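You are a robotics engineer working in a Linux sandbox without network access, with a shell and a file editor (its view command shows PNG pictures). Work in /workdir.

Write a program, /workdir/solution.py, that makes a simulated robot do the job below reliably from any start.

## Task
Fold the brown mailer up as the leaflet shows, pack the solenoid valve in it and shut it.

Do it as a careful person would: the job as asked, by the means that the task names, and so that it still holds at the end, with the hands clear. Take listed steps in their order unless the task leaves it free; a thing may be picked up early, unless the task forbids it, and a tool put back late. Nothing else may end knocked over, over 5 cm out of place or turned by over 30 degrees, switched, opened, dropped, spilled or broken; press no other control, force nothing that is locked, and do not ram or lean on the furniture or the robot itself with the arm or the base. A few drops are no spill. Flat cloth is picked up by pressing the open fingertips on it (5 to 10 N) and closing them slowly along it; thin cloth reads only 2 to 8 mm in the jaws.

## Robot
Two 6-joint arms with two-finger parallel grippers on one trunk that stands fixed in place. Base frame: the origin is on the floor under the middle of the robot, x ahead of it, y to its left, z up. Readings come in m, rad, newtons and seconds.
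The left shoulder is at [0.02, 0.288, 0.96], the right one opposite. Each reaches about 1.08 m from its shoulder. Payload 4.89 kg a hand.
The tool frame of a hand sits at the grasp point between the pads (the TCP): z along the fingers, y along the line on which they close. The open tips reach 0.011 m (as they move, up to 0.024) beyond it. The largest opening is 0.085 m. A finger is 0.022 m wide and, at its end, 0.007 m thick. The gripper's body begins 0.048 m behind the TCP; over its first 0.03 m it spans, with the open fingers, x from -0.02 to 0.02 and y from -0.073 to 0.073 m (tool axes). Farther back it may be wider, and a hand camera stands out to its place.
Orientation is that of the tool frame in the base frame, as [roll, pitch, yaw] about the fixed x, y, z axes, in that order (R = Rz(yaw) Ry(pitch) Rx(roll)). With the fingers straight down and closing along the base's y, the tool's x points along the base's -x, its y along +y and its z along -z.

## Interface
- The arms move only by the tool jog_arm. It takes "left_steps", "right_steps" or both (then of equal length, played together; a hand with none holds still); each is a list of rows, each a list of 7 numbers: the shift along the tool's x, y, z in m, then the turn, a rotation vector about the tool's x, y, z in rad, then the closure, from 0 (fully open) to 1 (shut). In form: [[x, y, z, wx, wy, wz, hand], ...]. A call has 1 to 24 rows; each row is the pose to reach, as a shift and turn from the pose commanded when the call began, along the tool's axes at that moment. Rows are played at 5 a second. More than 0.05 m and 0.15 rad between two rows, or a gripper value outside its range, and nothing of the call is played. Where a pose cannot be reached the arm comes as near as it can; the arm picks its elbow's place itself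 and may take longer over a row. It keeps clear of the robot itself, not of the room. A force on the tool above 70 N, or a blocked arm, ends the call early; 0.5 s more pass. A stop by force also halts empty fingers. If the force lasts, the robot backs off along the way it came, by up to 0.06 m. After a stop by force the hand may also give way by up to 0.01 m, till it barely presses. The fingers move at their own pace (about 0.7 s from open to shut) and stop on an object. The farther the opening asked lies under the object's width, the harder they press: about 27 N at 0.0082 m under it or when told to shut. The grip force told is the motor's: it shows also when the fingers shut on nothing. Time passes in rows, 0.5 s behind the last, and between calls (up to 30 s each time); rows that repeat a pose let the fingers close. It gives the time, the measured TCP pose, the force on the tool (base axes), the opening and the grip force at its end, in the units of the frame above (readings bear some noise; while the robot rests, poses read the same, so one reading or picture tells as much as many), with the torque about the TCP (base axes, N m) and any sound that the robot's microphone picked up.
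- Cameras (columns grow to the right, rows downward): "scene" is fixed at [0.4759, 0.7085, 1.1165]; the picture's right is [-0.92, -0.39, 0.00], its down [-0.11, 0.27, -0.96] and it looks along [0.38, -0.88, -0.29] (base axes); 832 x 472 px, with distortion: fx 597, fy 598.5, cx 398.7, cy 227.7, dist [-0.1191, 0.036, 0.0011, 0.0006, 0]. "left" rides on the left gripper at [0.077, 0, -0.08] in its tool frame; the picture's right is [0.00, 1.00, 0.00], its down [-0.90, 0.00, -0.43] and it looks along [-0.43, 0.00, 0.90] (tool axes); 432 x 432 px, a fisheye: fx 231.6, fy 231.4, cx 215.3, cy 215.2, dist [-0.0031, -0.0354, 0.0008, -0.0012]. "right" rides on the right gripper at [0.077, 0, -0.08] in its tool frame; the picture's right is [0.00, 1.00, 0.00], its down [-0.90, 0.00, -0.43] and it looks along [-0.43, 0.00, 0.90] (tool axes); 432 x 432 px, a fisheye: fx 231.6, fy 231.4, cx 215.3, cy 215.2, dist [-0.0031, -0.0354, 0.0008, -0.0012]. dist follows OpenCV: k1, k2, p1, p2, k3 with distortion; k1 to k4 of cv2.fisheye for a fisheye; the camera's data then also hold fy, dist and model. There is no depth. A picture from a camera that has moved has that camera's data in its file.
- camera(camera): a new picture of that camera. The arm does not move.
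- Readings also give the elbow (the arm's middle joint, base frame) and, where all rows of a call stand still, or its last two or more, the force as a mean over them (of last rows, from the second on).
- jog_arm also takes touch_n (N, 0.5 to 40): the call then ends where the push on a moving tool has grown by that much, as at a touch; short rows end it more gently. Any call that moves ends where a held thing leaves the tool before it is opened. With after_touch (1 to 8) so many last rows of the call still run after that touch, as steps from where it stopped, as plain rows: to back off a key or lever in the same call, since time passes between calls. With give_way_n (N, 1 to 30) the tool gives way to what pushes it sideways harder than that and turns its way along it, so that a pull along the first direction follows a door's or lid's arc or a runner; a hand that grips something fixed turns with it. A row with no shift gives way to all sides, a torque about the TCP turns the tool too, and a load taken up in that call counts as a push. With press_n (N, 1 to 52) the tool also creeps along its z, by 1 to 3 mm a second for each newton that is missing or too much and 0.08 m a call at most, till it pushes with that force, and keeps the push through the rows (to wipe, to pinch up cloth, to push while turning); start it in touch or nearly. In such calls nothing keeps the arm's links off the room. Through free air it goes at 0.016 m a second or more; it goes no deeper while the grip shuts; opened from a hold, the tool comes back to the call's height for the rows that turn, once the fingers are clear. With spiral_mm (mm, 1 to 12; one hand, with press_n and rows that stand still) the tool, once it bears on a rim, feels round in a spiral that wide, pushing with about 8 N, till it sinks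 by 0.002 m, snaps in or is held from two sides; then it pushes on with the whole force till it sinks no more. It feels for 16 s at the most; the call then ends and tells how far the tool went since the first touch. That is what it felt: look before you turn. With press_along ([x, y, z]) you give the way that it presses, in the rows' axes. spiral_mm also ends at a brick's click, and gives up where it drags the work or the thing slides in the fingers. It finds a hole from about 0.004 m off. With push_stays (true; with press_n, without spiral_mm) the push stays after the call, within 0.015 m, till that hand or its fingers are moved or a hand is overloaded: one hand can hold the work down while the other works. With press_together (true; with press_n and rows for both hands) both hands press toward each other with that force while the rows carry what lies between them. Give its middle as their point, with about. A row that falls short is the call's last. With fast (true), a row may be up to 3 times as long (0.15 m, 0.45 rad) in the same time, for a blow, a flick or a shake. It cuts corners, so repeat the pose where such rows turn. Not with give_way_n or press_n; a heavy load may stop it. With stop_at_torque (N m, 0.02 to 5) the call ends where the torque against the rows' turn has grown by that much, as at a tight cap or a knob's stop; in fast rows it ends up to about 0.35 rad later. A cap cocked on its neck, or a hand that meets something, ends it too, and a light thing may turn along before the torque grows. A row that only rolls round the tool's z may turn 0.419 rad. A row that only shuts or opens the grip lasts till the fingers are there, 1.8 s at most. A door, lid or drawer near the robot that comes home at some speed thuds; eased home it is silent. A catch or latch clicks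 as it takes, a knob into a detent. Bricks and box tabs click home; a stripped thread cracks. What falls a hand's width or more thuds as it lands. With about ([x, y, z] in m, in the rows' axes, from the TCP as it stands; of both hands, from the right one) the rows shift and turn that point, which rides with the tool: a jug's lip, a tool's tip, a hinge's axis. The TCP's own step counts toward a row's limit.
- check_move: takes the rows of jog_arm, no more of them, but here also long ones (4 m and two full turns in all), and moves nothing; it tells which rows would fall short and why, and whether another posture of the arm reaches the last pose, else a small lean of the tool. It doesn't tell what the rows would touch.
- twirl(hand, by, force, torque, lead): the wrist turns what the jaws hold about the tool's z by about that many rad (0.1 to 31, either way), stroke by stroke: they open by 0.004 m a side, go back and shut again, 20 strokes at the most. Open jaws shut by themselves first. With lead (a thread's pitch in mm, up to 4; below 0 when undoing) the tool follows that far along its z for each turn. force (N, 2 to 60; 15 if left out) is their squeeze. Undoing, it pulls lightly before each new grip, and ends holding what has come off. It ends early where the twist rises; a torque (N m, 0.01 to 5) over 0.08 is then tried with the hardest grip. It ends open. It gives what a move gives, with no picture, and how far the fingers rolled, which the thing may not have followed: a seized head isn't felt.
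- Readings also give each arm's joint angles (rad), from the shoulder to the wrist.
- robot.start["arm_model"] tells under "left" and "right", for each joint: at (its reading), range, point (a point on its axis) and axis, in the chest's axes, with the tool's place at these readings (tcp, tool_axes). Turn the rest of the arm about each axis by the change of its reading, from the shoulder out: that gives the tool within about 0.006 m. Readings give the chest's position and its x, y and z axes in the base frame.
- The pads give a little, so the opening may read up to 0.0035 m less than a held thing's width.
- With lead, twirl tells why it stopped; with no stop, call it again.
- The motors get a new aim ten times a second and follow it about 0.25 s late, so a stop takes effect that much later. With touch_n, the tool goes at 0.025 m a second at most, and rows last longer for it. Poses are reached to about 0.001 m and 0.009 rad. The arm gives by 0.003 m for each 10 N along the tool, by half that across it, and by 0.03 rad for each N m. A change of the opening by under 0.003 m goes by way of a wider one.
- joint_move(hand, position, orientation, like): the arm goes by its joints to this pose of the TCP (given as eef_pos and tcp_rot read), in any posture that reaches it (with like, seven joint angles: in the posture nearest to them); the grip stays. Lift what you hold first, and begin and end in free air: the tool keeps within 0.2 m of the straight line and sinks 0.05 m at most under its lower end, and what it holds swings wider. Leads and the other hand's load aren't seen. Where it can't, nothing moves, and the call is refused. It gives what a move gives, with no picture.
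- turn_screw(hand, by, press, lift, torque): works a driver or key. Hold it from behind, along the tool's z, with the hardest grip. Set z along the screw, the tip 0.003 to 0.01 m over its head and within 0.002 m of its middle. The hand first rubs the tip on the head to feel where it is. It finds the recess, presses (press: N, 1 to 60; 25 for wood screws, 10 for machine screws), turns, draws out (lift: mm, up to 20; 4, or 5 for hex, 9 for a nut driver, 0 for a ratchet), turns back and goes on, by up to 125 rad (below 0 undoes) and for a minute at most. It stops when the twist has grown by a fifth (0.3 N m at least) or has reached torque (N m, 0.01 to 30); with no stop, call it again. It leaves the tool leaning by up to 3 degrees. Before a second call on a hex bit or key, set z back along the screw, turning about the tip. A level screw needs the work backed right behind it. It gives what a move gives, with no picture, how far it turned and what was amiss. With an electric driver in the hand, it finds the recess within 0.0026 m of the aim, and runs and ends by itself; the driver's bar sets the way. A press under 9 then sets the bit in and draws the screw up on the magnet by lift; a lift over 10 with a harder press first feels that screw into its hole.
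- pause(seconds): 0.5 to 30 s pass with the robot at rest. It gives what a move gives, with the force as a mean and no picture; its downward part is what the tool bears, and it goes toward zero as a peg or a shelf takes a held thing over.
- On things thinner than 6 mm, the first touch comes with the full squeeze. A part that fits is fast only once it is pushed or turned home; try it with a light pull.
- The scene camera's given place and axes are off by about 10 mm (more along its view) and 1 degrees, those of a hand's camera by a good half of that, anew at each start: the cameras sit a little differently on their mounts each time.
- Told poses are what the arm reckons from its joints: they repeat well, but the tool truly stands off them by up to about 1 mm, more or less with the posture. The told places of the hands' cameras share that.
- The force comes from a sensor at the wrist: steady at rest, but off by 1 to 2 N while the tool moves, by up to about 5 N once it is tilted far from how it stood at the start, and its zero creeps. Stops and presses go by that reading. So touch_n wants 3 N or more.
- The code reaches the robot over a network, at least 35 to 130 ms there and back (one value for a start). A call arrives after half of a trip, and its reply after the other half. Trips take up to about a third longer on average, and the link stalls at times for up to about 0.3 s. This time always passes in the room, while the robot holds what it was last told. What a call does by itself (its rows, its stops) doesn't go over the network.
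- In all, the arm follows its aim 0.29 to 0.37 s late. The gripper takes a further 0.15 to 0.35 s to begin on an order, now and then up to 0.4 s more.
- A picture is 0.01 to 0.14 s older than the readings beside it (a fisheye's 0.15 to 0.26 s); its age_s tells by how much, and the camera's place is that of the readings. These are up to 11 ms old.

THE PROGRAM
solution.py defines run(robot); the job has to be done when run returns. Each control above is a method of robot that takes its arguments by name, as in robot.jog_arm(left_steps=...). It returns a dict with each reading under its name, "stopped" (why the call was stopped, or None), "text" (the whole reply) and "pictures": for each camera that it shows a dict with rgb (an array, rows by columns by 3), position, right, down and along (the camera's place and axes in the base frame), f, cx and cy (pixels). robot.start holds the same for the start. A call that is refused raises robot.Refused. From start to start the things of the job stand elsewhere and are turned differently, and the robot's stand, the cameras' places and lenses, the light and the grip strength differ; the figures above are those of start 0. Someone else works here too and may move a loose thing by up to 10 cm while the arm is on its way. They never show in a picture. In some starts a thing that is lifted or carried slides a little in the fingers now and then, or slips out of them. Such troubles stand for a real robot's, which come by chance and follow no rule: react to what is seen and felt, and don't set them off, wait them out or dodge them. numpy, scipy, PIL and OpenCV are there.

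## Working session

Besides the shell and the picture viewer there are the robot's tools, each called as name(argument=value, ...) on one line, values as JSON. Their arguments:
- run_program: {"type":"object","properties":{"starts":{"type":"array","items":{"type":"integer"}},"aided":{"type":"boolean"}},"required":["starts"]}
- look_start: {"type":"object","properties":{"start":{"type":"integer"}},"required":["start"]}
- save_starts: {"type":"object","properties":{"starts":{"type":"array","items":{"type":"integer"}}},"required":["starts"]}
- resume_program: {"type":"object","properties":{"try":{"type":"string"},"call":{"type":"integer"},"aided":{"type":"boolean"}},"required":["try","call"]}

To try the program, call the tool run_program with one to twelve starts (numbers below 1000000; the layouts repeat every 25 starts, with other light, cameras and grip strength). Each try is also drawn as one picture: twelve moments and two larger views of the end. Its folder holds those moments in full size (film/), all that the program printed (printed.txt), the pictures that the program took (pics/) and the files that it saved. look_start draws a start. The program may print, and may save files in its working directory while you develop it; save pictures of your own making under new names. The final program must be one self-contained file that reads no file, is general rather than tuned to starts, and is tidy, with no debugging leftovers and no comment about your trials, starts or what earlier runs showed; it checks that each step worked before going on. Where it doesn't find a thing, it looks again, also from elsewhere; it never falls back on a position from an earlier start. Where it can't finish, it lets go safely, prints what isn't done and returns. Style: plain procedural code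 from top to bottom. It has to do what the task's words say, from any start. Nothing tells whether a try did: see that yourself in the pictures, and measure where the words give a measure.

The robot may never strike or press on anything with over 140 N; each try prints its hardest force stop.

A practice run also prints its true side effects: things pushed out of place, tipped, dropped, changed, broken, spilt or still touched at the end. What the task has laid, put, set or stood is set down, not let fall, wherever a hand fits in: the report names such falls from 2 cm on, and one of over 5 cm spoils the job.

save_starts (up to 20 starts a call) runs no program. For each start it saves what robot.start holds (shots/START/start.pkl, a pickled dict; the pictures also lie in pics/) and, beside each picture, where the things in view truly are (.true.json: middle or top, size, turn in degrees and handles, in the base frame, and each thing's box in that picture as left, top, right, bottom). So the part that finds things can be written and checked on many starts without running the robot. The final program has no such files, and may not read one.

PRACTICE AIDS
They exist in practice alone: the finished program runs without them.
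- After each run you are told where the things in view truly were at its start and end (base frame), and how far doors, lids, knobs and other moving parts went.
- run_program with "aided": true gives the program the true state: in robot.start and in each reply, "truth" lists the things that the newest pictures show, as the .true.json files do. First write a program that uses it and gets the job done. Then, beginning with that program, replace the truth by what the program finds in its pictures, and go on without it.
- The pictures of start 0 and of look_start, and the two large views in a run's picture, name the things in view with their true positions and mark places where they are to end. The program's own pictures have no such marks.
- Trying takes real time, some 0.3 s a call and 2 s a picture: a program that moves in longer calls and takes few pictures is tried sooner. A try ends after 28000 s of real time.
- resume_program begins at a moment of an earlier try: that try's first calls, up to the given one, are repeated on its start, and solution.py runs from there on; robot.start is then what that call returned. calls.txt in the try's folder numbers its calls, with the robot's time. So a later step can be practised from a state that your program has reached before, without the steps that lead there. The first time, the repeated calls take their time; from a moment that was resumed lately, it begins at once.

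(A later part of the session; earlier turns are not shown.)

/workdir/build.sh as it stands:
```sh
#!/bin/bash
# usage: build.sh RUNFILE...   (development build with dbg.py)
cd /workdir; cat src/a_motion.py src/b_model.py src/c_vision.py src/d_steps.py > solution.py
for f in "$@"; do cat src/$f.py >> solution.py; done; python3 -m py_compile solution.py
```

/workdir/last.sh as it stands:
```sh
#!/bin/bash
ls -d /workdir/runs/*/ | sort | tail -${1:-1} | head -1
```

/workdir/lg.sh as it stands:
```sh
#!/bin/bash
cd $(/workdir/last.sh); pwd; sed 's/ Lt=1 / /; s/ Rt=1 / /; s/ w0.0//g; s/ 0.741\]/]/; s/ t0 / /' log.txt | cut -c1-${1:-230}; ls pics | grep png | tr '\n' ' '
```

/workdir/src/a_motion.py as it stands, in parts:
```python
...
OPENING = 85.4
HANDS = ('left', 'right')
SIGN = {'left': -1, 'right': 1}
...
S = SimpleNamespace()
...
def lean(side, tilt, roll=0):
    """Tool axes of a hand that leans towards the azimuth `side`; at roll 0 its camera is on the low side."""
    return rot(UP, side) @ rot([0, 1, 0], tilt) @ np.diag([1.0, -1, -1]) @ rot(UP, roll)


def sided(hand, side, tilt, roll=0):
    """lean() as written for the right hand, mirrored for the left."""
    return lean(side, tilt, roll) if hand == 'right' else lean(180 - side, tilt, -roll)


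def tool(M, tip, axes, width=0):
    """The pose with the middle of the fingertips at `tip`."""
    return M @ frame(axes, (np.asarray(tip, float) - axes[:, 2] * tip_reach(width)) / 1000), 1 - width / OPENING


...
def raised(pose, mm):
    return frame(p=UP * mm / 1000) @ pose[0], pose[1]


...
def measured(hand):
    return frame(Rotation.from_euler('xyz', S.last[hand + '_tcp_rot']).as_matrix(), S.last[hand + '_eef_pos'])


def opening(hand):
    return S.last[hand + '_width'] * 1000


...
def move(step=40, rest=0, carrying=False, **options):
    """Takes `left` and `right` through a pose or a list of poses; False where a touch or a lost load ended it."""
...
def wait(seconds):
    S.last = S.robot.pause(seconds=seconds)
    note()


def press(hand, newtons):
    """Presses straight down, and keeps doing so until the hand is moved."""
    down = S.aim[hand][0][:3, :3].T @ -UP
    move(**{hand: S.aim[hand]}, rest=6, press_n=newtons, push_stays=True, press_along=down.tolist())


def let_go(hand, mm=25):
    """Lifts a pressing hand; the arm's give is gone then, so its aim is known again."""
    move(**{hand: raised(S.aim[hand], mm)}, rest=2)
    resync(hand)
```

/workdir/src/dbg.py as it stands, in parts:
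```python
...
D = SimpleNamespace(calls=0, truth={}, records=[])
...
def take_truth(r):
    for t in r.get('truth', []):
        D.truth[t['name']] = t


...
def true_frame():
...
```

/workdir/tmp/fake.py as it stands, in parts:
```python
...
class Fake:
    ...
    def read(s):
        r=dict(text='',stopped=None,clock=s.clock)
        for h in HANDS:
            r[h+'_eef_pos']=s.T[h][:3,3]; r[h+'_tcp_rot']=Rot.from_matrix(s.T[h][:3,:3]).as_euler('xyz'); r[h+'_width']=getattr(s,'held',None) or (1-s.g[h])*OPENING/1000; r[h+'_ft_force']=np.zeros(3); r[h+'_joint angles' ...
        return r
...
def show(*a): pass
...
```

```bash
cd /workdir; for s in 5 21; do head -32 runs/029_start$s/log.txt | cut -c1-200; echo; done; head -62 runs/029_start4/log.txt | cut -c1-230
```

```text
cal [348, 353, 244, 232, 296, 213, 237, 229] [-0.6  0.3  0. ] 0.09 {'left': [-1.7, 0.9, -10.0, 1.0, -0.3, 0.6], 'right': [-0.0, 4.9, 0.2, -0.2, -0.0, -0.5]} 0.5805000000000002
[14 16s] start: box [0.745, 0.013, 0.741] y-48 
[18 24s] gripped: box [0.745, 0.013, 0.741] y-48  | r 0,12,6.2 F-0,0,0 w30
   ! 21 ['stopped in row 1 (right hand): the force on the tool changed by as much as was asked; the commanded pose now l']
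[21 30s] set down: box [0.745, 0.013, 0.741] y-48  | r 1,0,6.3 F-0,-0,-1 w30
[27 37s] slide: box [0.745, 0.013, 0.741] y-48 
[30 44s] dragged: box [0.638, -0.022, 0.741] y-67  | l -80,-13,6.3 F-0,4,5 w0 | r -30,-166,6.0 F2,3,8 w0
[34 47s] slide: box [0.638, -0.023, 0.741] y-67 
[37 54s] dragged: box [0.614, -0.007, 0.741] y-83  | l -79,72,6.1 F-1,-3,7 w0 | r 44,-29,6.0 F2,2,8 w0
[41 57s] slide: box [0.614, -0.007, 0.742] y-84 
[44 64s] dragged: box [0.612, -0.002, 0.741] y-88  | l -82,55,6.0 F-0,-2,5 w0 | r 76,28,5.6 F2,3,6 w0
[48 67s] slide: box [0.611, -0.002, 0.742] y-88 
[51 74s] dragged: box [0.61, -0.001, 0.741] y-89  | l -80,47,5.9 F1,-3,6 w0 | r 80,41,5.8 F-1,2,4 w0
[55 77s] slide: box [0.61, -0.001, 0.742] y-89 
[61 82s] flat: box [0.61, -0.001, 0.742] y-89 
[64 90s] seesaw: box [0.608, -0.001, 0.749] y-89 t15  | l -110,228,15.8 F-0,2,0 w0 | r -0,-80,-2.6 F-0,0,3 w0
[66 94s] under: box [0.608, -0.001, 0.744] y-90 t5  | l -66,228,13.0 F-1,1,-0 w0 | r -0,10,15.2 F-0,0,3 w0
[69 105s] back: box [0.608, -0.001, 0.741] y-89 B=135 | l -67,26,37.4 F0,6,2 w0 | r -0,10,11.5 F0,0,25 w0
[78 117s] back: box [0.608, -0.001, 0.741] y-89 
   ! 80 ["left hand out of reach, approached as far as the arm can: row 10 (row 10: the arm would meet the robot's body;"]
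[83 133s] front: box [0.626, -0.003, 0.741] y-92 B=72 | l -50,-23,42.2 F1,-0,-0 w0 | r 32,18,8.6 F-0,-0,0 w0
[92 144s] front: box [0.626, -0.003, 0.741] y-92 
[97 161s] ear: box [0.627, -0.003, 0.741] y-92 B=68 LBe=136 | l -73,36,36.2 F-1,0,0 w0 | r 32,6,4.2 F1,-5,24 w0
[100 172s] ear: box [0.627, -0.003, 0.741] y-92 B=68 LBe=79 | l -74,-35,36.1 F-0,1,0 w0 | r 32,6,4.1 F-1,-3,26 w0
[109 183s] left ears: box [0.627, -0.003, 0.741] y-92 LBe=79
[114 201s] ear: box [0.627, -0.003, 0.741] y-92 B=67 LBe=79 RBe=155 | l -44,5,4.6 F-1,-3,24 w0 | r 62,37,23.0 F0,-1,1 w0
[117 212s] ear: box [0.627, -0.003, 0.741] y-92 B=67 LBe=79 RBe=90 | l -44,5,4.6 F-2,-2,25 w0 | r 63,-35,23.5 F1,0,0 w0
[126 222s] right ears: box [0.627, -0.003, 0.741] y-92 LBe=79 RBe=90
[131 238s] side: box [0.629, -0.007, 0.741] y-93 B=67 LFe=13 LBe=79 RBe=90 | l -110,-35,46.7 F0,1,-1 w0 | r 34,7,4.2 F3,1,26 w0
[140 248s] left side: box [0.628, -0.007, 0.741] y-93 LFe=13 LBe=79 RBe=90
[145 264s] side: box [0.637, -0.001, 0.741] y-89 B=66 LFe=13 RFe=74 LBe=79 RBe=90 | l -34,7,4.7 F-3,1,26 w0 | r 110,-36,47.6 F0,-0,1 w0
[154 274s] right side: box [0.636, -0.001, 0.741] y-89 RFe=40 LBe=79 RBe=90

cal [342, 389, 277, 304, 325, 239, 238, 231] [ 0.5 -0.1  0. ] -0.37 {'left': [10.1, -3.4, -3.9, -0.0, -0.4, -0.3], 'right': [8.4, 0.8, -13.0, 0.0, 0.5, -0.1]} 0.5800000000000002
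[14 17s] start: box [0.771, 0.131, 0.741] y-99 
[18 25s] gripped: box [0.771, 0.131, 0.741] y-99  | r 0,11,16.3 F1,-1,2 w33
   ! 21 ['stopped in row 1 (right hand): the force on the tool changed by as much as was asked; the commanded pose now l']
[21 31s] set down: box [0.771, 0.131, 0.741] y-99  | r 1,0,17.8 F-1,0,-2 w31
[27 39s] slide: box [0.771, 0.131, 0.741] y-99 
[30 46s] dragged: box [0.69, 0.057, 0.741] y-95  | l 30,-78,5.9 F-4,-0,6 w0 | r 184,-33,6.5 F-2,1,4 w0
[34 50s] slide: box [0.69, 0.057, 0.742] y-95 
[37 57s] dragged: box [0.609, -0.003, 0.741] y-92  | l -7,-58,5.7 F-4,2,6 w0 | r 152,-33,6.2 F-3,1,7 w0
[41 61s] slide: box [0.609, -0.004, 0.742] y-92 
[44 68s] dragged: box [0.61, 0.001, 0.741] y-91  | l -86,41,5.6 F0,0,4 w0 | r 74,50,6.0 F2,-2,7 w0
[48 71s] slide: box [0.61, 0.001, 0.742] y-90 
[54 76s] flat: box [0.61, 0.001, 0.742] y-90 
[57 85s] seesaw: box [0.608, 0.001, 0.749] y-91 t15  | l -110,228,16.1 F-1,-1,3 w0 | r -1,-80,-3.2 F-2,0,-1 w0
[59 89s] under: box [0.608, 0.0, 0.744] y-91 t5  | l -66,228,13.4 F-1,-2,3 w0 | r -0,10,15.2 F-2,1,0 w0
[62 100s] back: box [0.608, 0.0, 0.741] y-91 B=135 | l -66,26,37.3 F-1,5,3 w0 | r -0,10,11.5 F0,-0,26 w0
[71 112s] back: box [0.608, 0.001, 0.741] y-91 
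   ! 73 ["left hand out of reach, approached as far as the arm can: row 10 (row 10: the arm would meet the robot's body;"]
[76 129s] front: box [0.629, -0.003, 0.742] y-93 B=73 | l -52,-23,43.9 F-2,-1,-1 w0 | r 33,18,11.7 F-1,-1,1 w0
[85 140s] front: box [0.629, -0.003, 0.742] y-93 
[90 158s] ear: box [0.631, -0.003, 0.741] y-94 B=71 LBe=130 | l -75,36,38.2 F-2,-1,1 w0 | r 32,6,4.6 F0,-3,26 w0
[93 169s] ear: box [0.631, -0.003, 0.741] y-94 B=71 LBe=75 | l -75,-35,38.0 F-0,0,1 w0 | r 32,6,4.5 F0,-3,26 w0
[102 181s] left ears: box [0.631, -0.003, 0.742] y-94 LBe=75
[107 199s] ear: box [0.631, -0.003, 0.741] y-94 B=68 LBe=74 RBe=155 | l -45,5,4.1 F-1,-5,26 w0 | r 62,37,22.9 F-0,-1,-0 w0
[110 210s] ear: box [0.631, -0.003, 0.741] y-94 B=68 LBe=74 RBe=90 | l -45,5,4.1 F0,-3,25 w0 | r 62,-35,23.6 F-0,-1,0 w0
[119 221s] right ears: box [0.631, -0.003, 0.742] y-94 LBe=74 RBe=90
[124 237s] side: box [0.63, -0.003, 0.741] y-92 F=-26 B=74 LBe=74 RBe=74 | l -108,-36,47.7 F-2,-1,0 w0 | r 33,6,4.6 F1,-6,26 w0
[133 248s] left side: box [0.63, -0.003, 0.741] y-92 LBe=74 RBe=74
[138 264s] side: box [0.634, -0.003, 0.741] y-90 F=-25 B=72 RFe=-6 LBe=74 RBe=88 Ro=87 | l -32,7,4.3 F-2,2,25 w0 | r 109,-35,47.6 F-1,-1,-2 w0
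[147 274s] right side: box [0.633, -0.002, 0.741] y-90 RFe=-6 LBe=74 RBe=88 Ro=47
[154 289s] ears held: box [0.634, -0.002, 0.741] y-90 F=-25 B=93 lid=-13 RFe=-6 LBe=74 RBe=89 Ro=46 | r 89,2,31.6 F-0,-3,10 w14
[160 302s] eased: box [0.634, -0.002, 0.742] y-90 B=91 lid=-9 RFe=-6 LBe=72 RBe=89 Ro=46 | l -71,-1,43.8 F-1,0,1 w48 | r 89,1,31.3 F-1,-3,5 w14

cal [287, 284, 174, 210, 210, 148, 190, 229] [ 0.3 -0.5  0. ] -0.38 {'left': [-3.9, 1.4, 4.4, -0.6, -0.7, -0.1], 'right': [2.7, 2.4, 5.2, 0.3, 0.6, -0.2]} 0.6300000000000002
[14 17s] start: box [0.789, -0.03, 0.741] y35 
[18 24s] gripped: box [0.789, -0.03, 0.741] y35  | r -0,12,6.0 F-1,0,-0 w30
   ! 21 ['stopped in row 1 (right hand): the force on the tool changed by as much as was asked; the commanded pose now l']
[21 28s] set down: box [0.789, -0.03, 0.741] y35  | r 0,-0,6.3 F-0,-0,-2 w30
[27 35s] slide: box [0.789, -0.03, 0.741] y35 
[30 42s] dragged: box [0.769, -0.049, 0.741] y17  | l 49,77,6.6 F-0,4,7 w0 | r -105,31,6.6 F1,-3,4 w0
[34 46s] slide: box [0.769, -0.049, 0.742] y17 
[37 52s] dragged: box [0.762, -0.05, 0.741] y4  | l 50,102,6.6 F-2,4,7 w0 | r -84,12,6.6 F1,-3,5 w0
[41 56s] slide: box [0.762, -0.05, 0.742] y4 
[44 62s] dragged: box [0.75, -0.049, 0.741] y-9  | l 32,112,6.8 F-2,4,8 w0 | r -77,-6,6.5 F3,-2,8 w0
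[48 66s] slide: box [0.75, -0.049, 0.742] y-9 
[51 72s] dragged: box [0.745, -0.047, 0.741] y-25  | l 18,117,6.8 F-3,3,7 w0 | r -62,-22,6.6 F2,-1,4 w0
[55 76s] slide: box [0.745, -0.047, 0.742] y-25 
[58 82s] dragged: box [0.725, -0.039, 0.742] y-44  | l -10,117,6.7 F-3,2,7 w0 | r -48,-38,6.1 F3,-1,6 w0
[62 86s] slide: box [0.724, -0.039, 0.742] y-44 
[65 93s] dragged: box [0.681, -0.024, 0.741] y-67  | l -66,87,6.8 F-3,1,6 w0 | r -33,-69,6.3 F3,0,7 w0
[69 96s] slide: box [0.681, -0.024, 0.742] y-68 
[72 103s] dragged: box [0.66, -0.008, 0.741] y-83  | l -79,77,6.6 F-3,-1,5 w0 | r 49,-20,6.3 F3,2,6 w0
[76 106s] slide: box [0.66, -0.008, 0.742] y-83 
[79 113s] dragged: box [0.66, -0.002, 0.741] y-89  | l -81,62,6.7 F-1,-3,7 w0 | r 76,30,6.4 F2,1,5 w0
[86 120s] flat: box [0.66, -0.002, 0.742] y-89 
[89 129s] seesaw: box [0.657, -0.002, 0.749] y-89 t15  | l -110,228,16.6 F2,-1,-0 w0 | r 1,-81,-3.4 F2,-0,1 w0
[91 133s] under: box [0.658, -0.002, 0.744] y-89 t5  | l -66,228,13.5 F2,-1,-1 w0 | r 1,10,15.9 F3,1,2 w0
[94 144s] back: box [0.658, -0.002, 0.741] y-89 B=135 | l -66,26,37.6 F2,4,3 w0 | r 1,9,12.1 F4,-0,24 w0
[103 158s] back: box [0.658, -0.002, 0.741] y-89 
[108 175s] front: box [0.66, -0.002, 0.741] y-90 F=134 B=74 | l -40,-23,33.3 F-2,-5,9 w0 | r 33,20,4.5 F1,-4,29 w0
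[117 186s] front: box [0.659, -0.002, 0.741] y-90 
[122 203s] ear: box [0.66, -0.002, 0.741] y-90 F=77 B=68 LBe=152 | l -62,36,25.1 F-2,-1,2 w0 | r 33,5,4.8 F1,-5,25 w0
[125 214s] ear: box [0.66, -0.002, 0.741] y-90 F=72 B=68 LFe=158 LBe=88 | l -63,-35,24.4 F-0,0,-0 w0 | r 33,6,4.5 F2,-3,24 w0
[134 224s] left ears: box [0.66, -0.002, 0.741] y-90 LFe=92 LBe=88
[139 242s] ear: box [0.659, -0.002, 0.741] y-89 F=72 B=67 LFe=91 LBe=88 RBe=153 | l -33,6,5.0 F0,-1,25 w0 | r 63,37,23.9 F1,-1,0 w0
[142 253s] ear: box [0.66, -0.002, 0.741] y-89 F=72 B=67 LFe=91 RFe=156 LBe=88 RBe=89 | l -33,6,5.0 F1,-1,25 w0 | r 63,-34,24.4 F0,1,1 w0
[151 264s] right ears: box [0.659, -0.001, 0.741] y-89 LFe=91 RFe=90 LBe=88 RBe=89
[156 280s] side: box [0.66, -0.002, 0.741] y-91 F=74 B=67 LFe=91 RFe=89 LBe=88 RBe=89 Lo=86 | l -110,-35,46.7 F-5,-1,4 w0 | r 33,7,4.9 F1,1,24 w0
[165 290s] left side: box [0.659, -0.002, 0.741] y-91 LFe=91 RFe=89 LBe=88 RBe=89 Lo=46
[170 306s] side: box [0.66, -0.002, 0.741] y-89 F=76 B=67 LFe=90 RFe=89 LBe=88 RBe=89 Lo=46 Ro=88 | l -33,7,5.1 F-0,-0,25 w0 | r 109,-35,47.0 F3,0,-1 w0
[179 317s] right side: box [0.659, -0.002, 0.741] y-89 LFe=90 RFe=89 LBe=88 RBe=89 Lo=46 Ro=47
[186 332s] ears held: box [0.659, -0.002, 0.741] y-88 F=92 B=84 RFe=89 RBe=90 Ro=47 | r 89,1,37.1 F2,-3,14 w13
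[192 344s] eased: box [0.659, -0.002, 0.741] y-88 F=92 LFe=90 RFe=89 LBe=90 RBe=90 Lo=90 Lt=70 Li=34 Ro=47 | l -71,0,45.2 F-1,0,3 w48 | r 90,0,39.8 F1,-0,2 w12
[193 347s] rolled: box [0.66, -0.002, 0.741] y-88 F=91 B=83 LFe=90 RFe=89 LBe=89 RBe=90 Lo=90 Lt=80 Li=54 Ro=47 | l -72,-0,23.3 F0,-1,1 w46 | r 90,0,40.2 F0,-1,4 w12
[194 349s] squeezed: box [0.66, -0.003, 0.741] y-88 F=91 LFe=90 RFe=90 LBe=90 RBe=90 Lo=90 Lt=70 Li=110 Ro=47 | l -90,0,21.7 F2,-1,1 w9 | r 89,0,41.0 F-0,-1,4 w12
[197 355s] roof: box [0.661, -0.009, 0.741] y-88 F=91 LFe=90 RFe=98 LBe=90 RBe=97 Lo=90 Lt=45 Li=124 Ro=45 | l -83,-0,56.5 F-2,-3,14 w9 | r 89,1,40.8 F-0,0,3 w12
[206 366s] left roll: box [0.663, 0.125, 0.826] y-151 t58 F=82 B=82 LFe=90 RFe=90 LBe=90 RBe=89 Lo=90 Lt=-33 Li=152
[211 383s] eased: box [0.656, 0.125, 0.741] y-161 B=82 LFe=90 RFe=145 LBe=90 RBe=145 Lo=90 Li=140 Ro=95 Rt=79 Ri=11 | l -86,1,60.4 F-0,0,24 w5 | r 73,0,48.8 F9,0,9 w50
[212 385s] rolled: box [0.656, 0.125, 0.741] y-161 B=81 LFe=90 RFe=141 LBe=90 RBe=141 Lo=90 Li=138 Ro=96 Rt=45 Ri=60 | l -85,1,60.4 F-0,0,24 w5 | r 70,-0,42.5 F4,3,34 w59
   ! 213 ['stopped in row 6 (right hand): the held thing left the tool; the commanded pose is now the measured one']
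[214 388s] squeezed: box [0.655, 0.124, 0.741] y-161 B=80 LFe=90 RFe=134 LBe=90 RBe=134 Lo=90 Li=136 Ro=96 Rt=22 Ri=86 | l -85,1,60.5 F2,-1,25 w6 | r 78,-1,46.3 F-11,1,48 w39
   ! 215 ['stopped in row 8 (right hand): the held thing left the tool; the commanded pose is now the measured one']
[218 394s] roof: box [0.656, 0.124, 0.741] y-160 LFe=90 RFe=98 LBe=90 RBe=97 Lo=90 Lt=4 Li=135 Ro=68 Rt=44 Ri=70 | l -85,1,60.5 F2,-1,24 w6 | r 79,-0,59.4 F-1,3,15 w0
   ! 225 ['left hand out of reach, approached as far as the arm can: row 9 (row 9: joint 3 at its end (1 is at the should']
[227 403s] right roll: box [0.763, 0.184, 0.818] y154 t45 F=79 B=79 LFe=88 RFe=90 LBe=88 RBe=89 Lo=82 Lt=-22 Li=134 Ri=45
   ! 228 ['left hand out of reach, approached as far as the arm can: row 1 (row 1: joint 3 at its end (1 is at the should']
   ! 229 ['right hand out of reach, approached as far as the arm can: row 2 (row 2: the arm would meet the other arm; sho']
   ! 231 ['right hand out of reach, approached as far as the arm can: row 4 (row 4: the arm would meet the other arm; sho']
   ! 235 ['left hand out of reach, approached as far as the arm can: row 3 (row 3: joint 3 at its end (1 is at the should']
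[237 413s] tray: box [0.76, 0.195, 0.821] y135 t48 F=79 B=79 LFe=87 RFe=90 LBe=87 RBe=89 Lo=82 Lt=-18 Li=132 Ri=45
   ! 238 ['right hand out of reach, approached as far as the arm can: row 2 (row 2: the arm would meet the other arm; sho', 'stopped in row 3 (left hand): the held thing left the tool; the commanded pose is now the measured one']
```

```bash
cd /workdir && grep -h "out of reach" runs/029_start5/printed.txt runs/029_start5/calls.txt | head -3 | cut -c1-400; for r in 019 021 022; do grep -h "ears\|rolled\|squeez\|eas\|roof" runs/${r}_start7/log.txt | cut -c1-220; echo; done; ls runs/029_start4/film runs/029_start4/pics | head -30
```

```text
[70 170s] over ears: box [0.651, -0.002, 0.741] y-92 t0 F=75 B=67 LFe=89 RFe=90 RBe=89 Lo=46 Ro=46 | r tip [89.7, 0.0, 62.0] F [0.2, -0.3, 0.6] w42.0
[71 171s] ears 54: box [0.651, -0.002, 0.742] y-92 t0 F=75 B=68 LFe=89 RFe=90 RBe=89 Lo=46 Ro=46 | r tip [89.4, 0.2, 54.6] F [0.1, -0.9, 2.9] w42.0
[72 172s] ears 50: box [0.652, -0.003, 0.741] y-92 t0 F=75 B=74 LFe=89 RFe=90 RBe=89 Lo=46 Ro=46 | r tip [89.7, 0.2, 51.5] F [0.0, -0.3, 3.2] w31.6
[73 174s] ears 46: box [0.652, -0.003, 0.741] y-92 t0 F=81 B=81 LFe=89 RFe=90 RBe=89 Lo=46 Ro=46 | r tip [89.4, 0.5, 47.2] F [-0.1, -0.7, 4.1] w21.5
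[74 175s] ears 43: box [0.652, -0.003, 0.741] y-92 t0 F=85 B=85 LFe=89 RFe=90 RBe=89 Lo=46 Ro=46 | r tip [89.5, 0.2, 44.1] F [0.3, 0.1, 3.1] w11.3
[75 177s] ears pressed: box [0.652, -0.003, 0.741] y-92 t0 F=93 B=92 lid=-12 LFe=89 RFe=90 RBe=89 Lo=46 Ro=46 Rw=-2 | r tip [89.4, 1.3, 36.8] F [0.8, -1.2, 13.5] w13.6
[90 195s] squeeze 36: box [0.652, -0.003, 0.741] y-92 t0 B=92 LFe=90 RFe=91 LBe=90 RBe=90 Lo=90 Lt=68 Li=79 Ro=46 Lw=-2 Rw=-2 | l tip [-79.6, 0.1, 19.9] F [2.7, -0.3, 0.8] w36.0
[91 196s] squeeze 25: box [0.652, -0.002, 0.741] y-92 t0 B=92 LFe=90 RFe=91 LBe=90 RBe=90 Lo=90 Lt=69 Li=91 Ro=46 Lw=-2 Rw=-2 | l tip [-84.7, 0.2, 19.7] F [2.4, 0.1, 0.3] w25.2
[92 198s] squeeze 16: box [0.652, -0.002, 0.742] y-92 t0 B=92 LFe=90 RFe=91 LBe=90 RBe=90 Lo=90 Lt=69 Li=101 Ro=46 Lw=-2 Rw=-2 | l tip [-87.5, 0.1, 19.6] F [2.0, 0.2, -0.4] w16.8
[93 199s] squeeze 0: box [0.652, -0.002, 0.742] y-92 t0 B=92 LFe=90 RFe=91 LBe=90 RBe=90 Lo=90 Lt=69 Li=111 Ro=46 Lw=-2 Rw=-2 | l tip [-90.4, 0.2, 19.3] F [1.5, -0.0, 0.4] w9.3

[2 186s] rolled: box [0.652, -0.003, 0.741] y-92 t0 B=92 LFe=90 RFe=91 LBe=90 RBe=90 Lo=90 Lt=68 Li=33 Ro=46 | l tip [-71.3, 0.3, 45.4] F [-0.8, -0.4, 2.8] w48.4 | r tip [88.1, 0.7, 35.9] F [0.8, -2.0, 19.9] w13.9
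[13 199s] squeeze 36: box [0.652, -0.002, 0.741] y-92 t0 B=88 LFe=90 RFe=89 LBe=90 RBe=88 Lo=90 Lt=99 Li=46 Ro=46 | l tip [-79.4, 0.5, 19.1] F [2.7, -0.2, 0.7] w36.0
[14 201s] squeeze 25: box [0.652, -0.002, 0.742] y-92 t0 B=88 LFe=90 RFe=89 LBe=90 RBe=88 Lo=90 Lt=99 Li=58 Ro=46 | l tip [-83.8, 0.4, 18.7] F [3.0, 0.7, 0.2] w25.2
[15 202s] squeeze 16: box [0.653, 0.0, 0.742] y-92 t0 F=90 LFe=89 RFe=87 LBe=89 RBe=86 Lo=89 Lt=90 Li=73 Ro=46 | l tip [-87.1, 0.4, 19.4] F [2.7, 0.6, 1.1] w20.3
[16 203s] squeeze 0: box [0.653, -0.001, 0.741] y-92 t0 F=90 LFe=90 RFe=88 LBe=90 RBe=87 Lo=90 Lt=69 Li=111 Ro=46 | l tip [-91.8, 0.6, 19.6] F [-0.6, -0.1, 3.4] w9.3


runs/029_start4/film:
00_0s.png
01_24s.png
02_42s.png
03_66s.png
04_90s.png
05_117s.png
06_139s.png
07_177s.png
08_227s.png
09_286s.png
10_339s.png
11_414s.png

runs/029_start4/pics:
000_left.json
000_left.png
000_right.json
000_right.png
000_scene.json
000_scene.png
002_left.json
002_left.png
003_right.json
003_right.png
006_left.json
006_left.png
007_right.json
007_right.png
009_left.json
```

View /workdir/runs/029_start4/film.png

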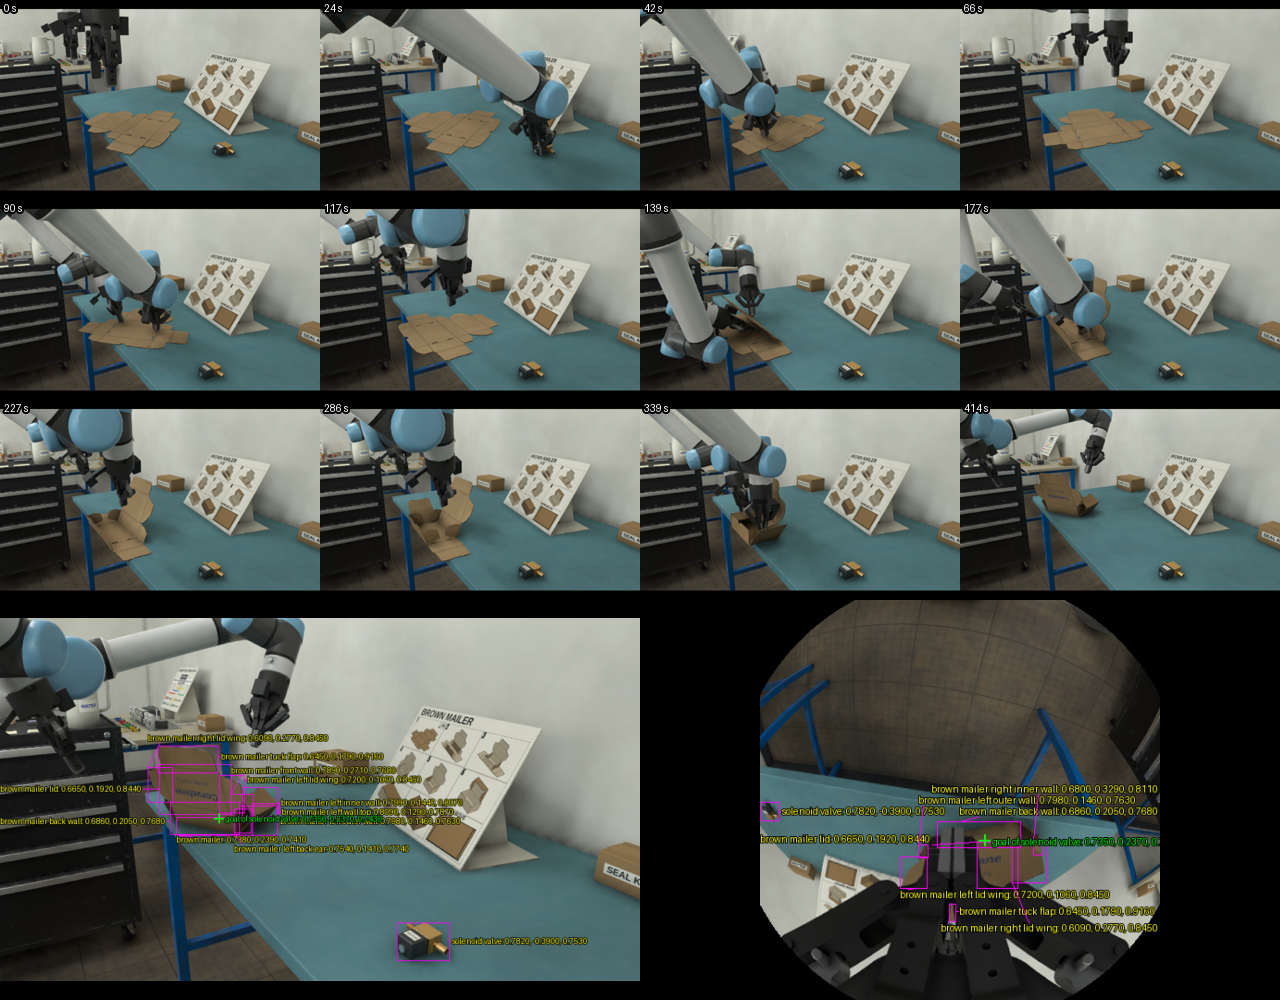

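```bash
cd /workdir && ls runs/019_start7/pics runs/019_start7/film runs/029_start21/film| tr '\n' ' '; python3 -c "
from PIL import Image
import glob
a=Image.open('runs/029_start4/film/10_339s.png'); print(a.size)
b=Image.open(sorted(glob.glob('runs/019_start7/film/*'))[-1])
c=Image.open(sorted(glob.glob('runs/019_start7/pics/*scene.png'))[-1])
W=Image.new('RGB',(1664,944)); W.paste(a.crop((100,0,516,472)).resize((832,944),Image.LANCZOS),(0,0)); W.paste(c.crop((250,0,666,472)).resize((832,944),Image.LANCZOS),(832,0)); W.save('tmp/a.png')"
```

```text
runs/019_start7/film: 00_16s.png 01_22s.png 02_41s.png 03_53s.png 04_67s.png 05_86s.png 06_104s.png 07_125s.png 08_150s.png 09_172s.png 10_193s.png 11_204s.png  runs/019_start7/pics: 020_scene.json 020_scene.png 024_scene.json 024_scene.png 038_scene.json 038_scene.png 043_scene.json 043_scene.png 052_scene.json 052_scene.png 073_scene.json 073_scene.png 100_scene.json 100_scene.png 115_scene.json 115_scene.png 129_scene.json 129_scene.png 134_scene.json 134_scene.png 137_scene.json 137_scene.png  runs/029_start21/film: 00_0s.png 01_23s.png 02_48s.png 03_80s.png 04_108s.png 05_140s.png 06_181s.png 07_229s.png 08_284s.png 09_378s.png 10_470s.png 11_559s.png (640, 400)
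```

View /workdir/tmp/a.png

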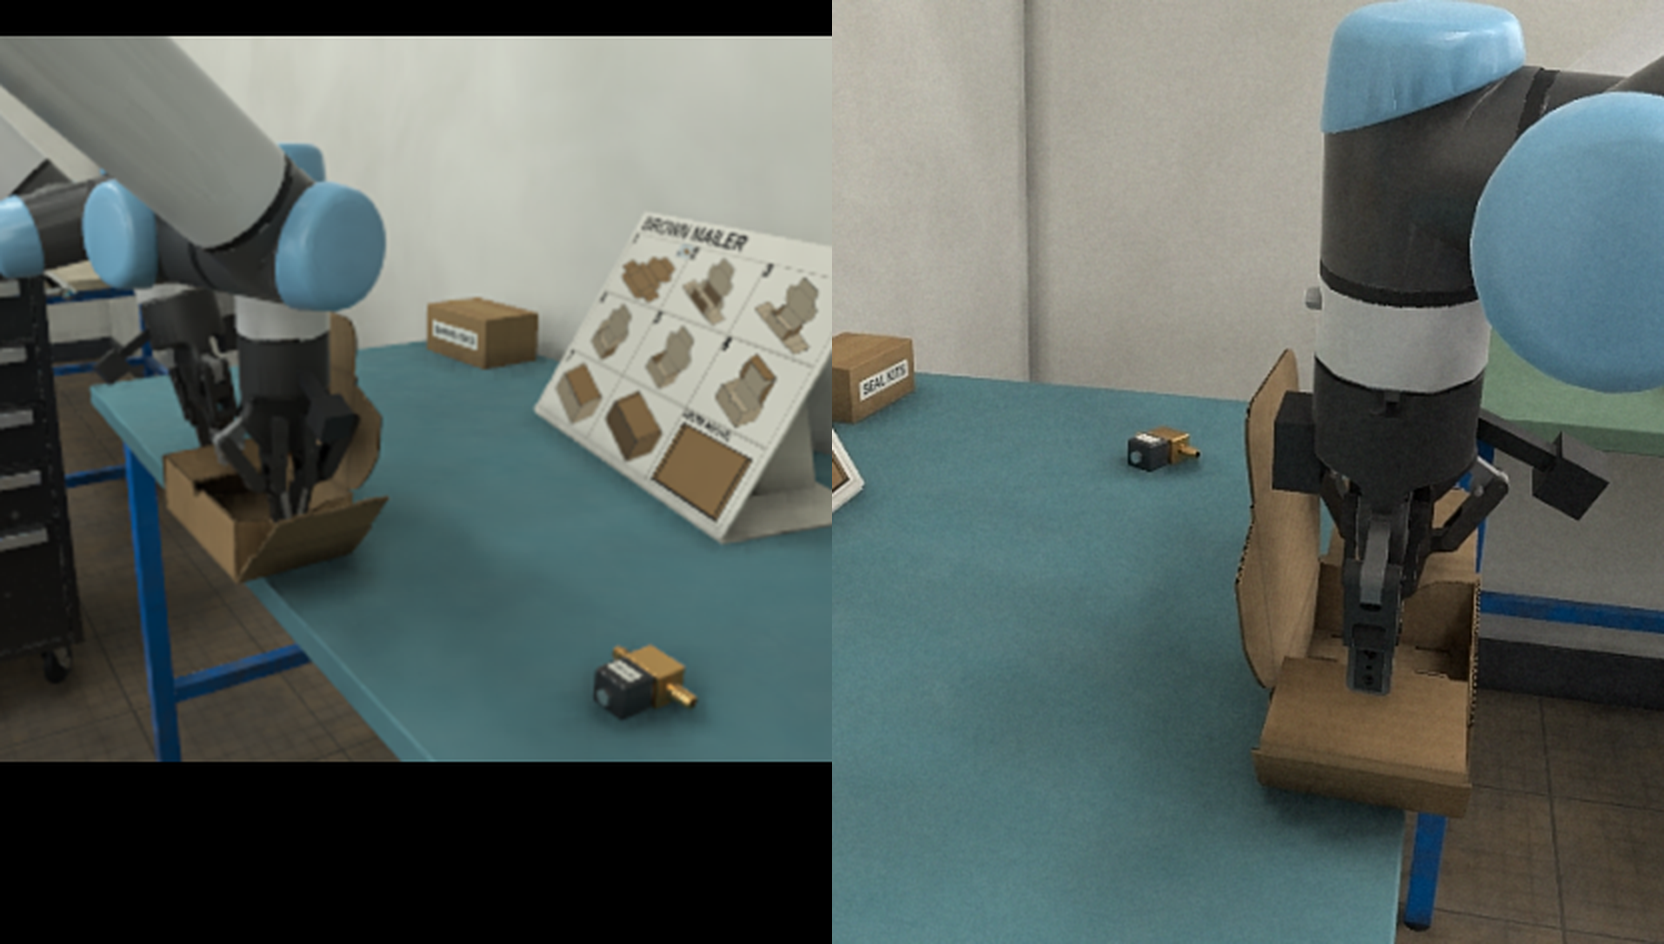

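```bash
cd /workdir && sed -n 176,200p runs/029_start4/calls.txt | cut -c1-120; grep -i "body" runs/029_start5/calls.txt | head -2 | cut -c1-300
cat > src/x.py <<'EOF'


def begin(robot):
    S.robot, S.last, S.clicks = robot, robot.start, 0
    S.aim = {h: (measured(h), 1 - opening(h) / OPENING) for h in HANDS}
    S.mounts = {h: np.zeros(6) for h in HANDS}
    scene()
    return true_frame()


def scene():
    D.truth = {}
    take_truth(S.robot.camera(camera='scene'))
    D.calls += 1


def run(robot):
    M = begin(robot)
    S.edge = 0.63
    hand = 'right'
    move(left=tool(M, [-190, 110, 170], lean(150, 50, 0)))
    at = lambda z, width: tool(M, [SIGN[hand] * 90, 0, z], sided(hand, 0, 0), width)
    move(**{hand: [at(110, 42), at(62, 42)]}, rest=1)
    for z, width in ((54, 42), (50, 32), (46, 22), (43, 12), (41, 12), (39, 12), (37, 12), (35, 12)):
        move(**{hand: at(z, width)}, rest=2)
        if z < 44:
            take_truth(S.robot.camera(camera='left'))
        show('z %d' % z, M)
    scene()
    show('end', M)
EOF
./build.sh dbg x
```

```text
176 313.8 s camera
177 317.0 s jog_arm
178 317.1 s camera
179 317.1 s camera
180 320.4 s jog_arm
181 324.1 s jog_arm
182 325.2 s jog_arm
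183 326.4 s jog_arm
184 328.1 s jog_arm
185 329.9 s jog_arm
186 332.0 s jog_arm
187 334.2 s jog_arm
188 339.3 s jog_arm
189 340.6 s jog_arm
190 341.9 s jog_arm
191 343.2 s jog_arm
192 344.5 s jog_arm
193 346.7 s jog_arm
194 349.0 s jog_arm
195 352.3 s jog_arm
196 353.2 s jog_arm
197 355.3 s jog_arm
198 356.6 s jog_arm
199 358.2 s jog_arm
200 361.7 s jog_arm
```

resume_program(try="029_start4", call=180, aided=true)

```text
start 4: the program ran to its end; ended at 339 s after 17 calls; force stops 0; side effects: mailer right front ear is still touched; mailer right back ear is still touched; picture: runs/030_start4/film.png
truly, at the start (base frame, m): brown mailer middle [0.789, -0.03, 0.741], turned 35.0 degrees; solenoid valve middle [0.903, -0.323, 0.753], turned 88.0 degrees; brown mailer inside top [0.787, -0.027, 0.743], turned 35.0 degrees; brown mailer left lid wing middle [0.613, 0.046, 0.741], turned to 0.0 degrees (shut 90.0, open 0.0); brown mailer tuck flap middle [0.655, 0.165, 0.741], turned to -0.0 degrees (shut 90.0, open 0.0); brown mailer lid middle [0.698, 0.103, 0.741], turned to -0.0 degrees (shut 90.0, open 0.0); brown mailer left back ear middle [0.651, -0.029, 0.741], turned to 0.0 degrees (shut 90.0, open 0.0); brown mailer back wall middle [0.743, 0.037, 0.741], turned to -0.0 degrees (shut 90.0, open 0.0); brown mailer left inner wall middle [0.639, -0.134, 0.741], turned to 0.0 degrees (shut 90.0, open 0.0); brown mailer right lid wing middle [0.781, 0.161, 0.741], turned to 0.0 degrees (shut 90.0, open 0.0); brown mailer left wall top middle [0.664, -0.116, 0.741], turned to 0.0 degrees (shut 90.0, open 0.0); brown mailer left outer wall middle [0.69, -0.099, 0.741], turned to -0.0 degrees (shut 90.0, open 0.0); brown mailer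 left front ear middle [0.741, -0.161, 0.741], turned to -0.0 degrees (shut 90.0, open 0.0); brown mailer right back ear middle [0.838, 0.1, 0.741], turned to 0.0 degrees (shut 90.0, open 0.0)
truly, at the end (base frame, m): brown mailer middle [0.659, -0.002, 0.741], turned -88.0 degrees; solenoid valve middle [0.782, -0.39, 0.753], turned 90.0 degrees; brown mailer inside top [0.663, -0.002, 0.743], turned -88.0 degrees; brown mailer right front ear middle [0.632, -0.093, 0.766], turned to 89.1 degrees (shut 90.0, open 0.0); brown mailer right back ear middle [0.695, -0.092, 0.77], turned to 89.6 degrees (shut 90.0, open 0.0); brown mailer right outer wall middle [0.662, -0.115, 0.762], turned to 47.1 degrees (shut 90.0, open 0.0); brown mailer right wall top middle [0.663, -0.136, 0.784], turned to -0.0 degrees (shut 90.0, open 0.0); brown mailer right inner wall middle [0.663, -0.156, 0.806], turned to -0.0 degrees (shut 90.0, open 0.0); brown mailer right lid wing middle [0.727, -0.103, 0.849], turned to 0.3 degrees (shut 90.0, open 0.0); brown mailer front wall middle [0.607, -0.004, 0.769], turned to 92.7 degrees (shut 90.0, open 0.0); brown mailer back wall middle [0.716, -0.001, 0.769], turned to 83.8 degrees (shut 90.0, open 0.0); brown mailer lid middle [0.724, -0.001, 0.848], turned to 0.5 degrees (shut 90.0, open 0.0); brown mailer left lid wing middle [0.721, 0.101, 0.849], turned to 1.3 degrees (shut 90.0, open 0.0); brown mailer tuck flap middle [0.732, 0.0, 0.924], turned to 0.9 degrees (shut 90.0, open 0.0); brown mailer left inner wall middle [0.655, 0.153, 0.805], turned to -0.0 degrees (shut 90.0, open 0.0); brown mailer left front ear middle [0.628, 0.087, 0.766], turned to 89.5 degrees (shut 90.0, open 0.0)
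truly, parts that move: brown mailer left lid wing turns from 90 (shut) to 0 (open) degrees: 0 at the start, 0 to 1.4 on the way, 1.3 at the end; brown mailer tuck flap turns from 90 (shut) to 0 (open) degrees: -0 at the start, -0 to 1 on the way, 0.9 at the end; brown mailer lid turns from 90 (shut) to 0 (open) degrees: -0 at the start, -0 to 5 on the way, 0.5 at the end; brown mailer left back ear turns from 90 (shut) to 0 (open) degrees: 0 at the start, -1.4 to 152.9 on the way, 87.6 at the end; brown mailer back wall turns from 90 (shut) to 0 (open) degrees: -0 at the start, -0.5 to 135 on the way, 83.8 at the end; brown mailer left inner wall turns from 90 (shut) to 0 (open) degrees: 0 at the start, 0 to 0 on the way, -0 at the end; brown mailer right lid wing turns from 90 (shut) to 0 (open) degrees: 0 at the start, 0 to 0.4 on the way, 0.3 at the end; brown mailer left wall top turns from 90 (shut) to 0 (open) degrees: 0 at the start, 0 to 0 on the way, -0 at the end
```

```bash
cd /workdir; ./lg.sh
```

```text
/workdir/runs/030_start4
[4 329s] z 54: box [0.659, -0.002,] y-89 F=76 B=68 LFe=90 RFe=89 RBe=89 Ro=47 | r 90,0,54.9 F-0,-1,2 w42
[5 330s] z 50: box [0.66, -0.002,] y-88 F=76 B=73 LFe=90 RFe=89 RBe=89 Ro=47 | r 90,0,51.5 F1,-1,3 w32
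[6 332s] z 46: box [0.66, -0.002,] y-88 F=80 B=77 LFe=90 RFe=89 RBe=89 Ro=47 | r 90,0,48.2 F0,-0,5 w22
[7 333s] z 43: box [0.659, -0.002,] y-88 F=87 B=77 LFe=90 RFe=89 RBe=89 Ro=47 | r 91,0,43.6 F0,0,2 w12
[8 334s] z 41: box [0.659, -0.002,] y-88 F=87 B=77 LFe=90 RFe=89 RBe=89 Ro=47 | r 91,0,43.4 F1,-1,5 w12
[9 336s] z 39: box [0.659, -0.002,] y-88 F=88 B=79 LFe=90 RFe=89 RBe=90 Ro=47 | r 90,0,42.5 F1,-2,7 w12
[10 337s] z 37: box [0.659, -0.002,] y-88 F=91 B=82 LFe=90 RFe=89 RBe=90 Ro=47 | r 90,1,40.2 F1,-1,7 w12
[11 339s] z 35: box [0.659, -0.002,] y-88 F=93 B=84 LFe=90 RFe=89 RBe=90 Ro=47 | r 90,1,38.9 F1,-1,7 w13
[12 339s] end: box [0.659, -0.002,] y-88 F=93 B=84 LFe=90 RFe=89 RBe=90 Ro=47 | r 90,1,38.9 F1,-1,7 w13
218_scene.png 225_left.png 227_left.png 229_left.png 231_left.png 234_left.png 235_scene.png 
```

```bash
cd /workdir && python3 - <<'EOF'
s=open('src/x.py').read()
s=s[:s.index('def run')]+'''def run(robot):
    M = begin(robot)
    S.edge = 0.63
    hand = 'right'
    at = lambda z, width: tool(M, [SIGN[hand] * 90, 0, z], sided(hand, 0, 0), width)
    for end in (20, 26):
        move(**{hand: [at(110, 44), at(62, 44)]}, rest=1)
        for z, width in ((53, 44), (48, 38), (44, 30), (41, end), (39, end)):
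            move(**{hand: at(z, width)}, rest=2)
            show('z %d' % z, M)
        press(hand, 20)
        show('press', M)
        wait(2)
        show('press', M)
        for k in range(6):
            move(**{hand: raised(S.aim[hand], 1.5)}, rest=2)
            show('up', M)
        let_go(hand, 40)
        show('off', M)
'''
open('src/x.py','w').write(s)
EOF
./build.sh dbg x
```

```text
(no output)
```

resume_program(try="029_start4", call=180, aided=true)

```text
start 4: the program ran to its end; ended at 369 s after 31 calls; force stops 0; side effects: none; picture: runs/031_start4/film.png
truly, at the start (base frame, m): brown mailer middle [0.789, -0.03, 0.741], turned 35.0 degrees; solenoid valve middle [0.903, -0.323, 0.753], turned 88.0 degrees; brown mailer inside top [0.787, -0.027, 0.743], turned 35.0 degrees; brown mailer left lid wing middle [0.613, 0.046, 0.741], turned to 0.0 degrees (shut 90.0, open 0.0); brown mailer tuck flap middle [0.655, 0.165, 0.741], turned to -0.0 degrees (shut 90.0, open 0.0); brown mailer lid middle [0.698, 0.103, 0.741], turned to -0.0 degrees (shut 90.0, open 0.0); brown mailer left back ear middle [0.651, -0.029, 0.741], turned to 0.0 degrees (shut 90.0, open 0.0); brown mailer back wall middle [0.743, 0.037, 0.741], turned to -0.0 degrees (shut 90.0, open 0.0); brown mailer left inner wall middle [0.639, -0.134, 0.741], turned to 0.0 degrees (shut 90.0, open 0.0); brown mailer right lid wing middle [0.781, 0.161, 0.741], turned to 0.0 degrees (shut 90.0, open 0.0); brown mailer left wall top middle [0.664, -0.116, 0.741], turned to 0.0 degrees (shut 90.0, open 0.0); brown mailer left outer wall middle [0.69, -0.099, 0.741], turned to -0.0 degrees (shut 90.0, open 0.0); brown mailer left front ear middle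 [0.741, -0.161, 0.741], turned to -0.0 degrees (shut 90.0, open 0.0); brown mailer right back ear middle [0.838, 0.1, 0.741], turned to 0.0 degrees (shut 90.0, open 0.0)
truly, at the end (base frame, m): brown mailer middle [0.66, -0.002, 0.741], turned -88.0 degrees; solenoid valve middle [0.782, -0.39, 0.753], turned 90.0 degrees; brown mailer inside top [0.664, -0.002, 0.743], turned -88.0 degrees; brown mailer right wall top middle [0.664, -0.135, 0.784], turned to -0.0 degrees (shut 90.0, open 0.0); brown mailer right inner wall middle [0.665, -0.156, 0.807], turned to -0.0 degrees (shut 90.0, open 0.0); brown mailer right front ear middle [0.626, -0.094, 0.772], turned to 87.3 degrees (shut 90.0, open 0.0); brown mailer right back ear middle [0.701, -0.091, 0.773], turned to 89.2 degrees (shut 90.0, open 0.0); brown mailer right outer wall middle [0.664, -0.114, 0.762], turned to 47.2 degrees (shut 90.0, open 0.0); brown mailer right lid wing middle [0.746, -0.102, 0.846], turned to -0.2 degrees (shut 90.0, open 0.0); brown mailer lid middle [0.743, 0.0, 0.845], turned to -1.1 degrees (shut 90.0, open 0.0); brown mailer front wall middle [0.6, -0.004, 0.768], turned to 77.4 degrees (shut 90.0, open 0.0); brown mailer left inner wall middle [0.655, 0.153, 0.805], turned to -0.0 degrees (shut 90.0, open 0.0); brown mailer back wall middle [0.721, 0.0, 0.768], turned to 75.2 degrees (shut 90.0, open 0.0); brown mailer left wall top middle [0.656, 0.132, 0.783], turned to -0.0 degrees (shut 90.0, open 0.0); brown mailer tuck flap middle [0.763, 0.001, 0.919], turned to 0.8 degrees (shut 90.0, open 0.0); brown mailer left lid wing middle [0.739, 0.102, 0.846], turned to 1.3 degrees (shut 90.0, open 0.0)
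truly, parts that move: brown mailer left lid wing turns from 90 (shut) to 0 (open) degrees: 0 at the start, 0 to 1.3 on the way, 1.3 at the end; brown mailer tuck flap turns from 90 (shut) to 0 (open) degrees: -0 at the start, -0 to 0.9 on the way, 0.8 at the end; brown mailer lid turns from 90 (shut) to 0 (open) degrees: -0 at the start, -10.9 to 0.6 on the way, -1.1 at the end; brown mailer left back ear turns from 90 (shut) to 0 (open) degrees: 0 at the start, 0 to 87.6 on the way, 87.6 at the end; brown mailer back wall turns from 90 (shut) to 0 (open) degrees: -0 at the start, -0 to 91.8 on the way, 75.2 at the end; brown mailer left inner wall turns from 90 (shut) to 0 (open) degrees: 0 at the start, 0 to 0 on the way, -0 at the end; brown mailer right lid wing turns from 90 (shut) to 0 (open) degrees: 0 at the start, -0.2 to 0.3 on the way, -0.2 at the end; brown mailer left wall top turns from 90 (shut) to 0 (open) degrees: 0 at the start, 0 to 0 on the way, -0 at the end
```

```bash
cd /workdir; ./lg.sh | sed 's/box.*y-8. //; s/[LR][FB]e=[0-9]* //g; s/[LR]o=4. //g'
```

```text
/workdir/runs/031_start4
[3 326s] z 53: F=76 B=70 | r 90,-0,53.8 F1,-1,2 w44
[4 328s] z 48: F=81 B=75 | r 90,0,50.6 F1,-0,6 w38
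[5 329s] z 44: F=87 B=80 | r 90,0,47.0 F0,-0,6 w29
[6 330s] z 41: F=91 B=84 | r 90,1,43.6 F1,-0,5 w19
[7 332s] z 39: F=92 B=86 | r 90,1,42.8 F-0,0,6 w20
[8 334s] press: F=93 B=90 lid=-8 | r 90,1,37.8 F1,-2,16 w22
[9 337s] press: F=93 B=92 lid=-11 | r 89,2,36.4 F1,-2,19 w23
[10 338s] up: F=93 B=92 lid=-11 | r 90,2,36.5 F1,-2,17 w22
[11 340s] up: F=93 B=92 lid=-11 | r 89,2,36.4 F-1,-1,14 w22
[12 341s] up: F=92 B=92 lid=-11 | r 90,2,36.6 F1,-1,11 w22
[13 342s] up: F=92 B=92 lid=-10 | r 90,1,37.0 F0,-1,9 w22
[14 344s] up: F=91 B=91 lid=-9 | r 90,1,37.5 F0,-0,7 w22
[15 345s] up: F=90 B=90 lid=-7 | r 90,1,38.9 F-0,-1,6 w22
[16 346s] off: F=77 B=75 | r 90,0,75.7 F0,-0,0 w20
[18 349s] z 53: F=77 B=75 | r 90,0,53.3 F-0,-0,1 w44
[19 351s] z 48: F=82 B=77 | r 90,1,50.8 F0,-1,6 w38
[20 352s] z 44: F=89 B=83 | r 90,1,47.1 F1,-0,6 w30
[21 354s] z 41: F=92 B=87 | r 90,0,44.6 F-0,-0,6 w26
[22 355s] z 39: F=93 B=87 | r 90,1,44.3 F1,-1,9 w27
[23 357s] press: F=93 B=91 lid=-10 | r 90,2,39.6 F1,-2,16 w28
[24 360s] press: F=93 B=91 lid=-10 | r 89,2,39.0 F1,-2,19 w29
[25 361s] up: F=93 B=91 lid=-10 | r 89,2,38.9 F1,-2,16 w28
[26 362s] up: F=93 B=91 lid=-10 | r 89,2,38.8 F1,-1,12 w28
[27 364s] up: F=93 B=91 lid=-10 | r 89,2,38.8 F1,-1,10 w28
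[28 365s] up: F=92 B=91 lid=-9 | r 89,1,39.8 F0,-0,8 w28
[29 366s] up: F=91 B=90 lid=-8 | r 90,1,40.3 F0,-1,7 w28
[30 368s] up: F=90 B=89 lid=-6 | r 90,1,41.6 F-0,-1,5 w27
[31 369s] off: F=77 B=75 | r 90,0,78.3 F1,-0,-0 w26
218_scene.png 
```

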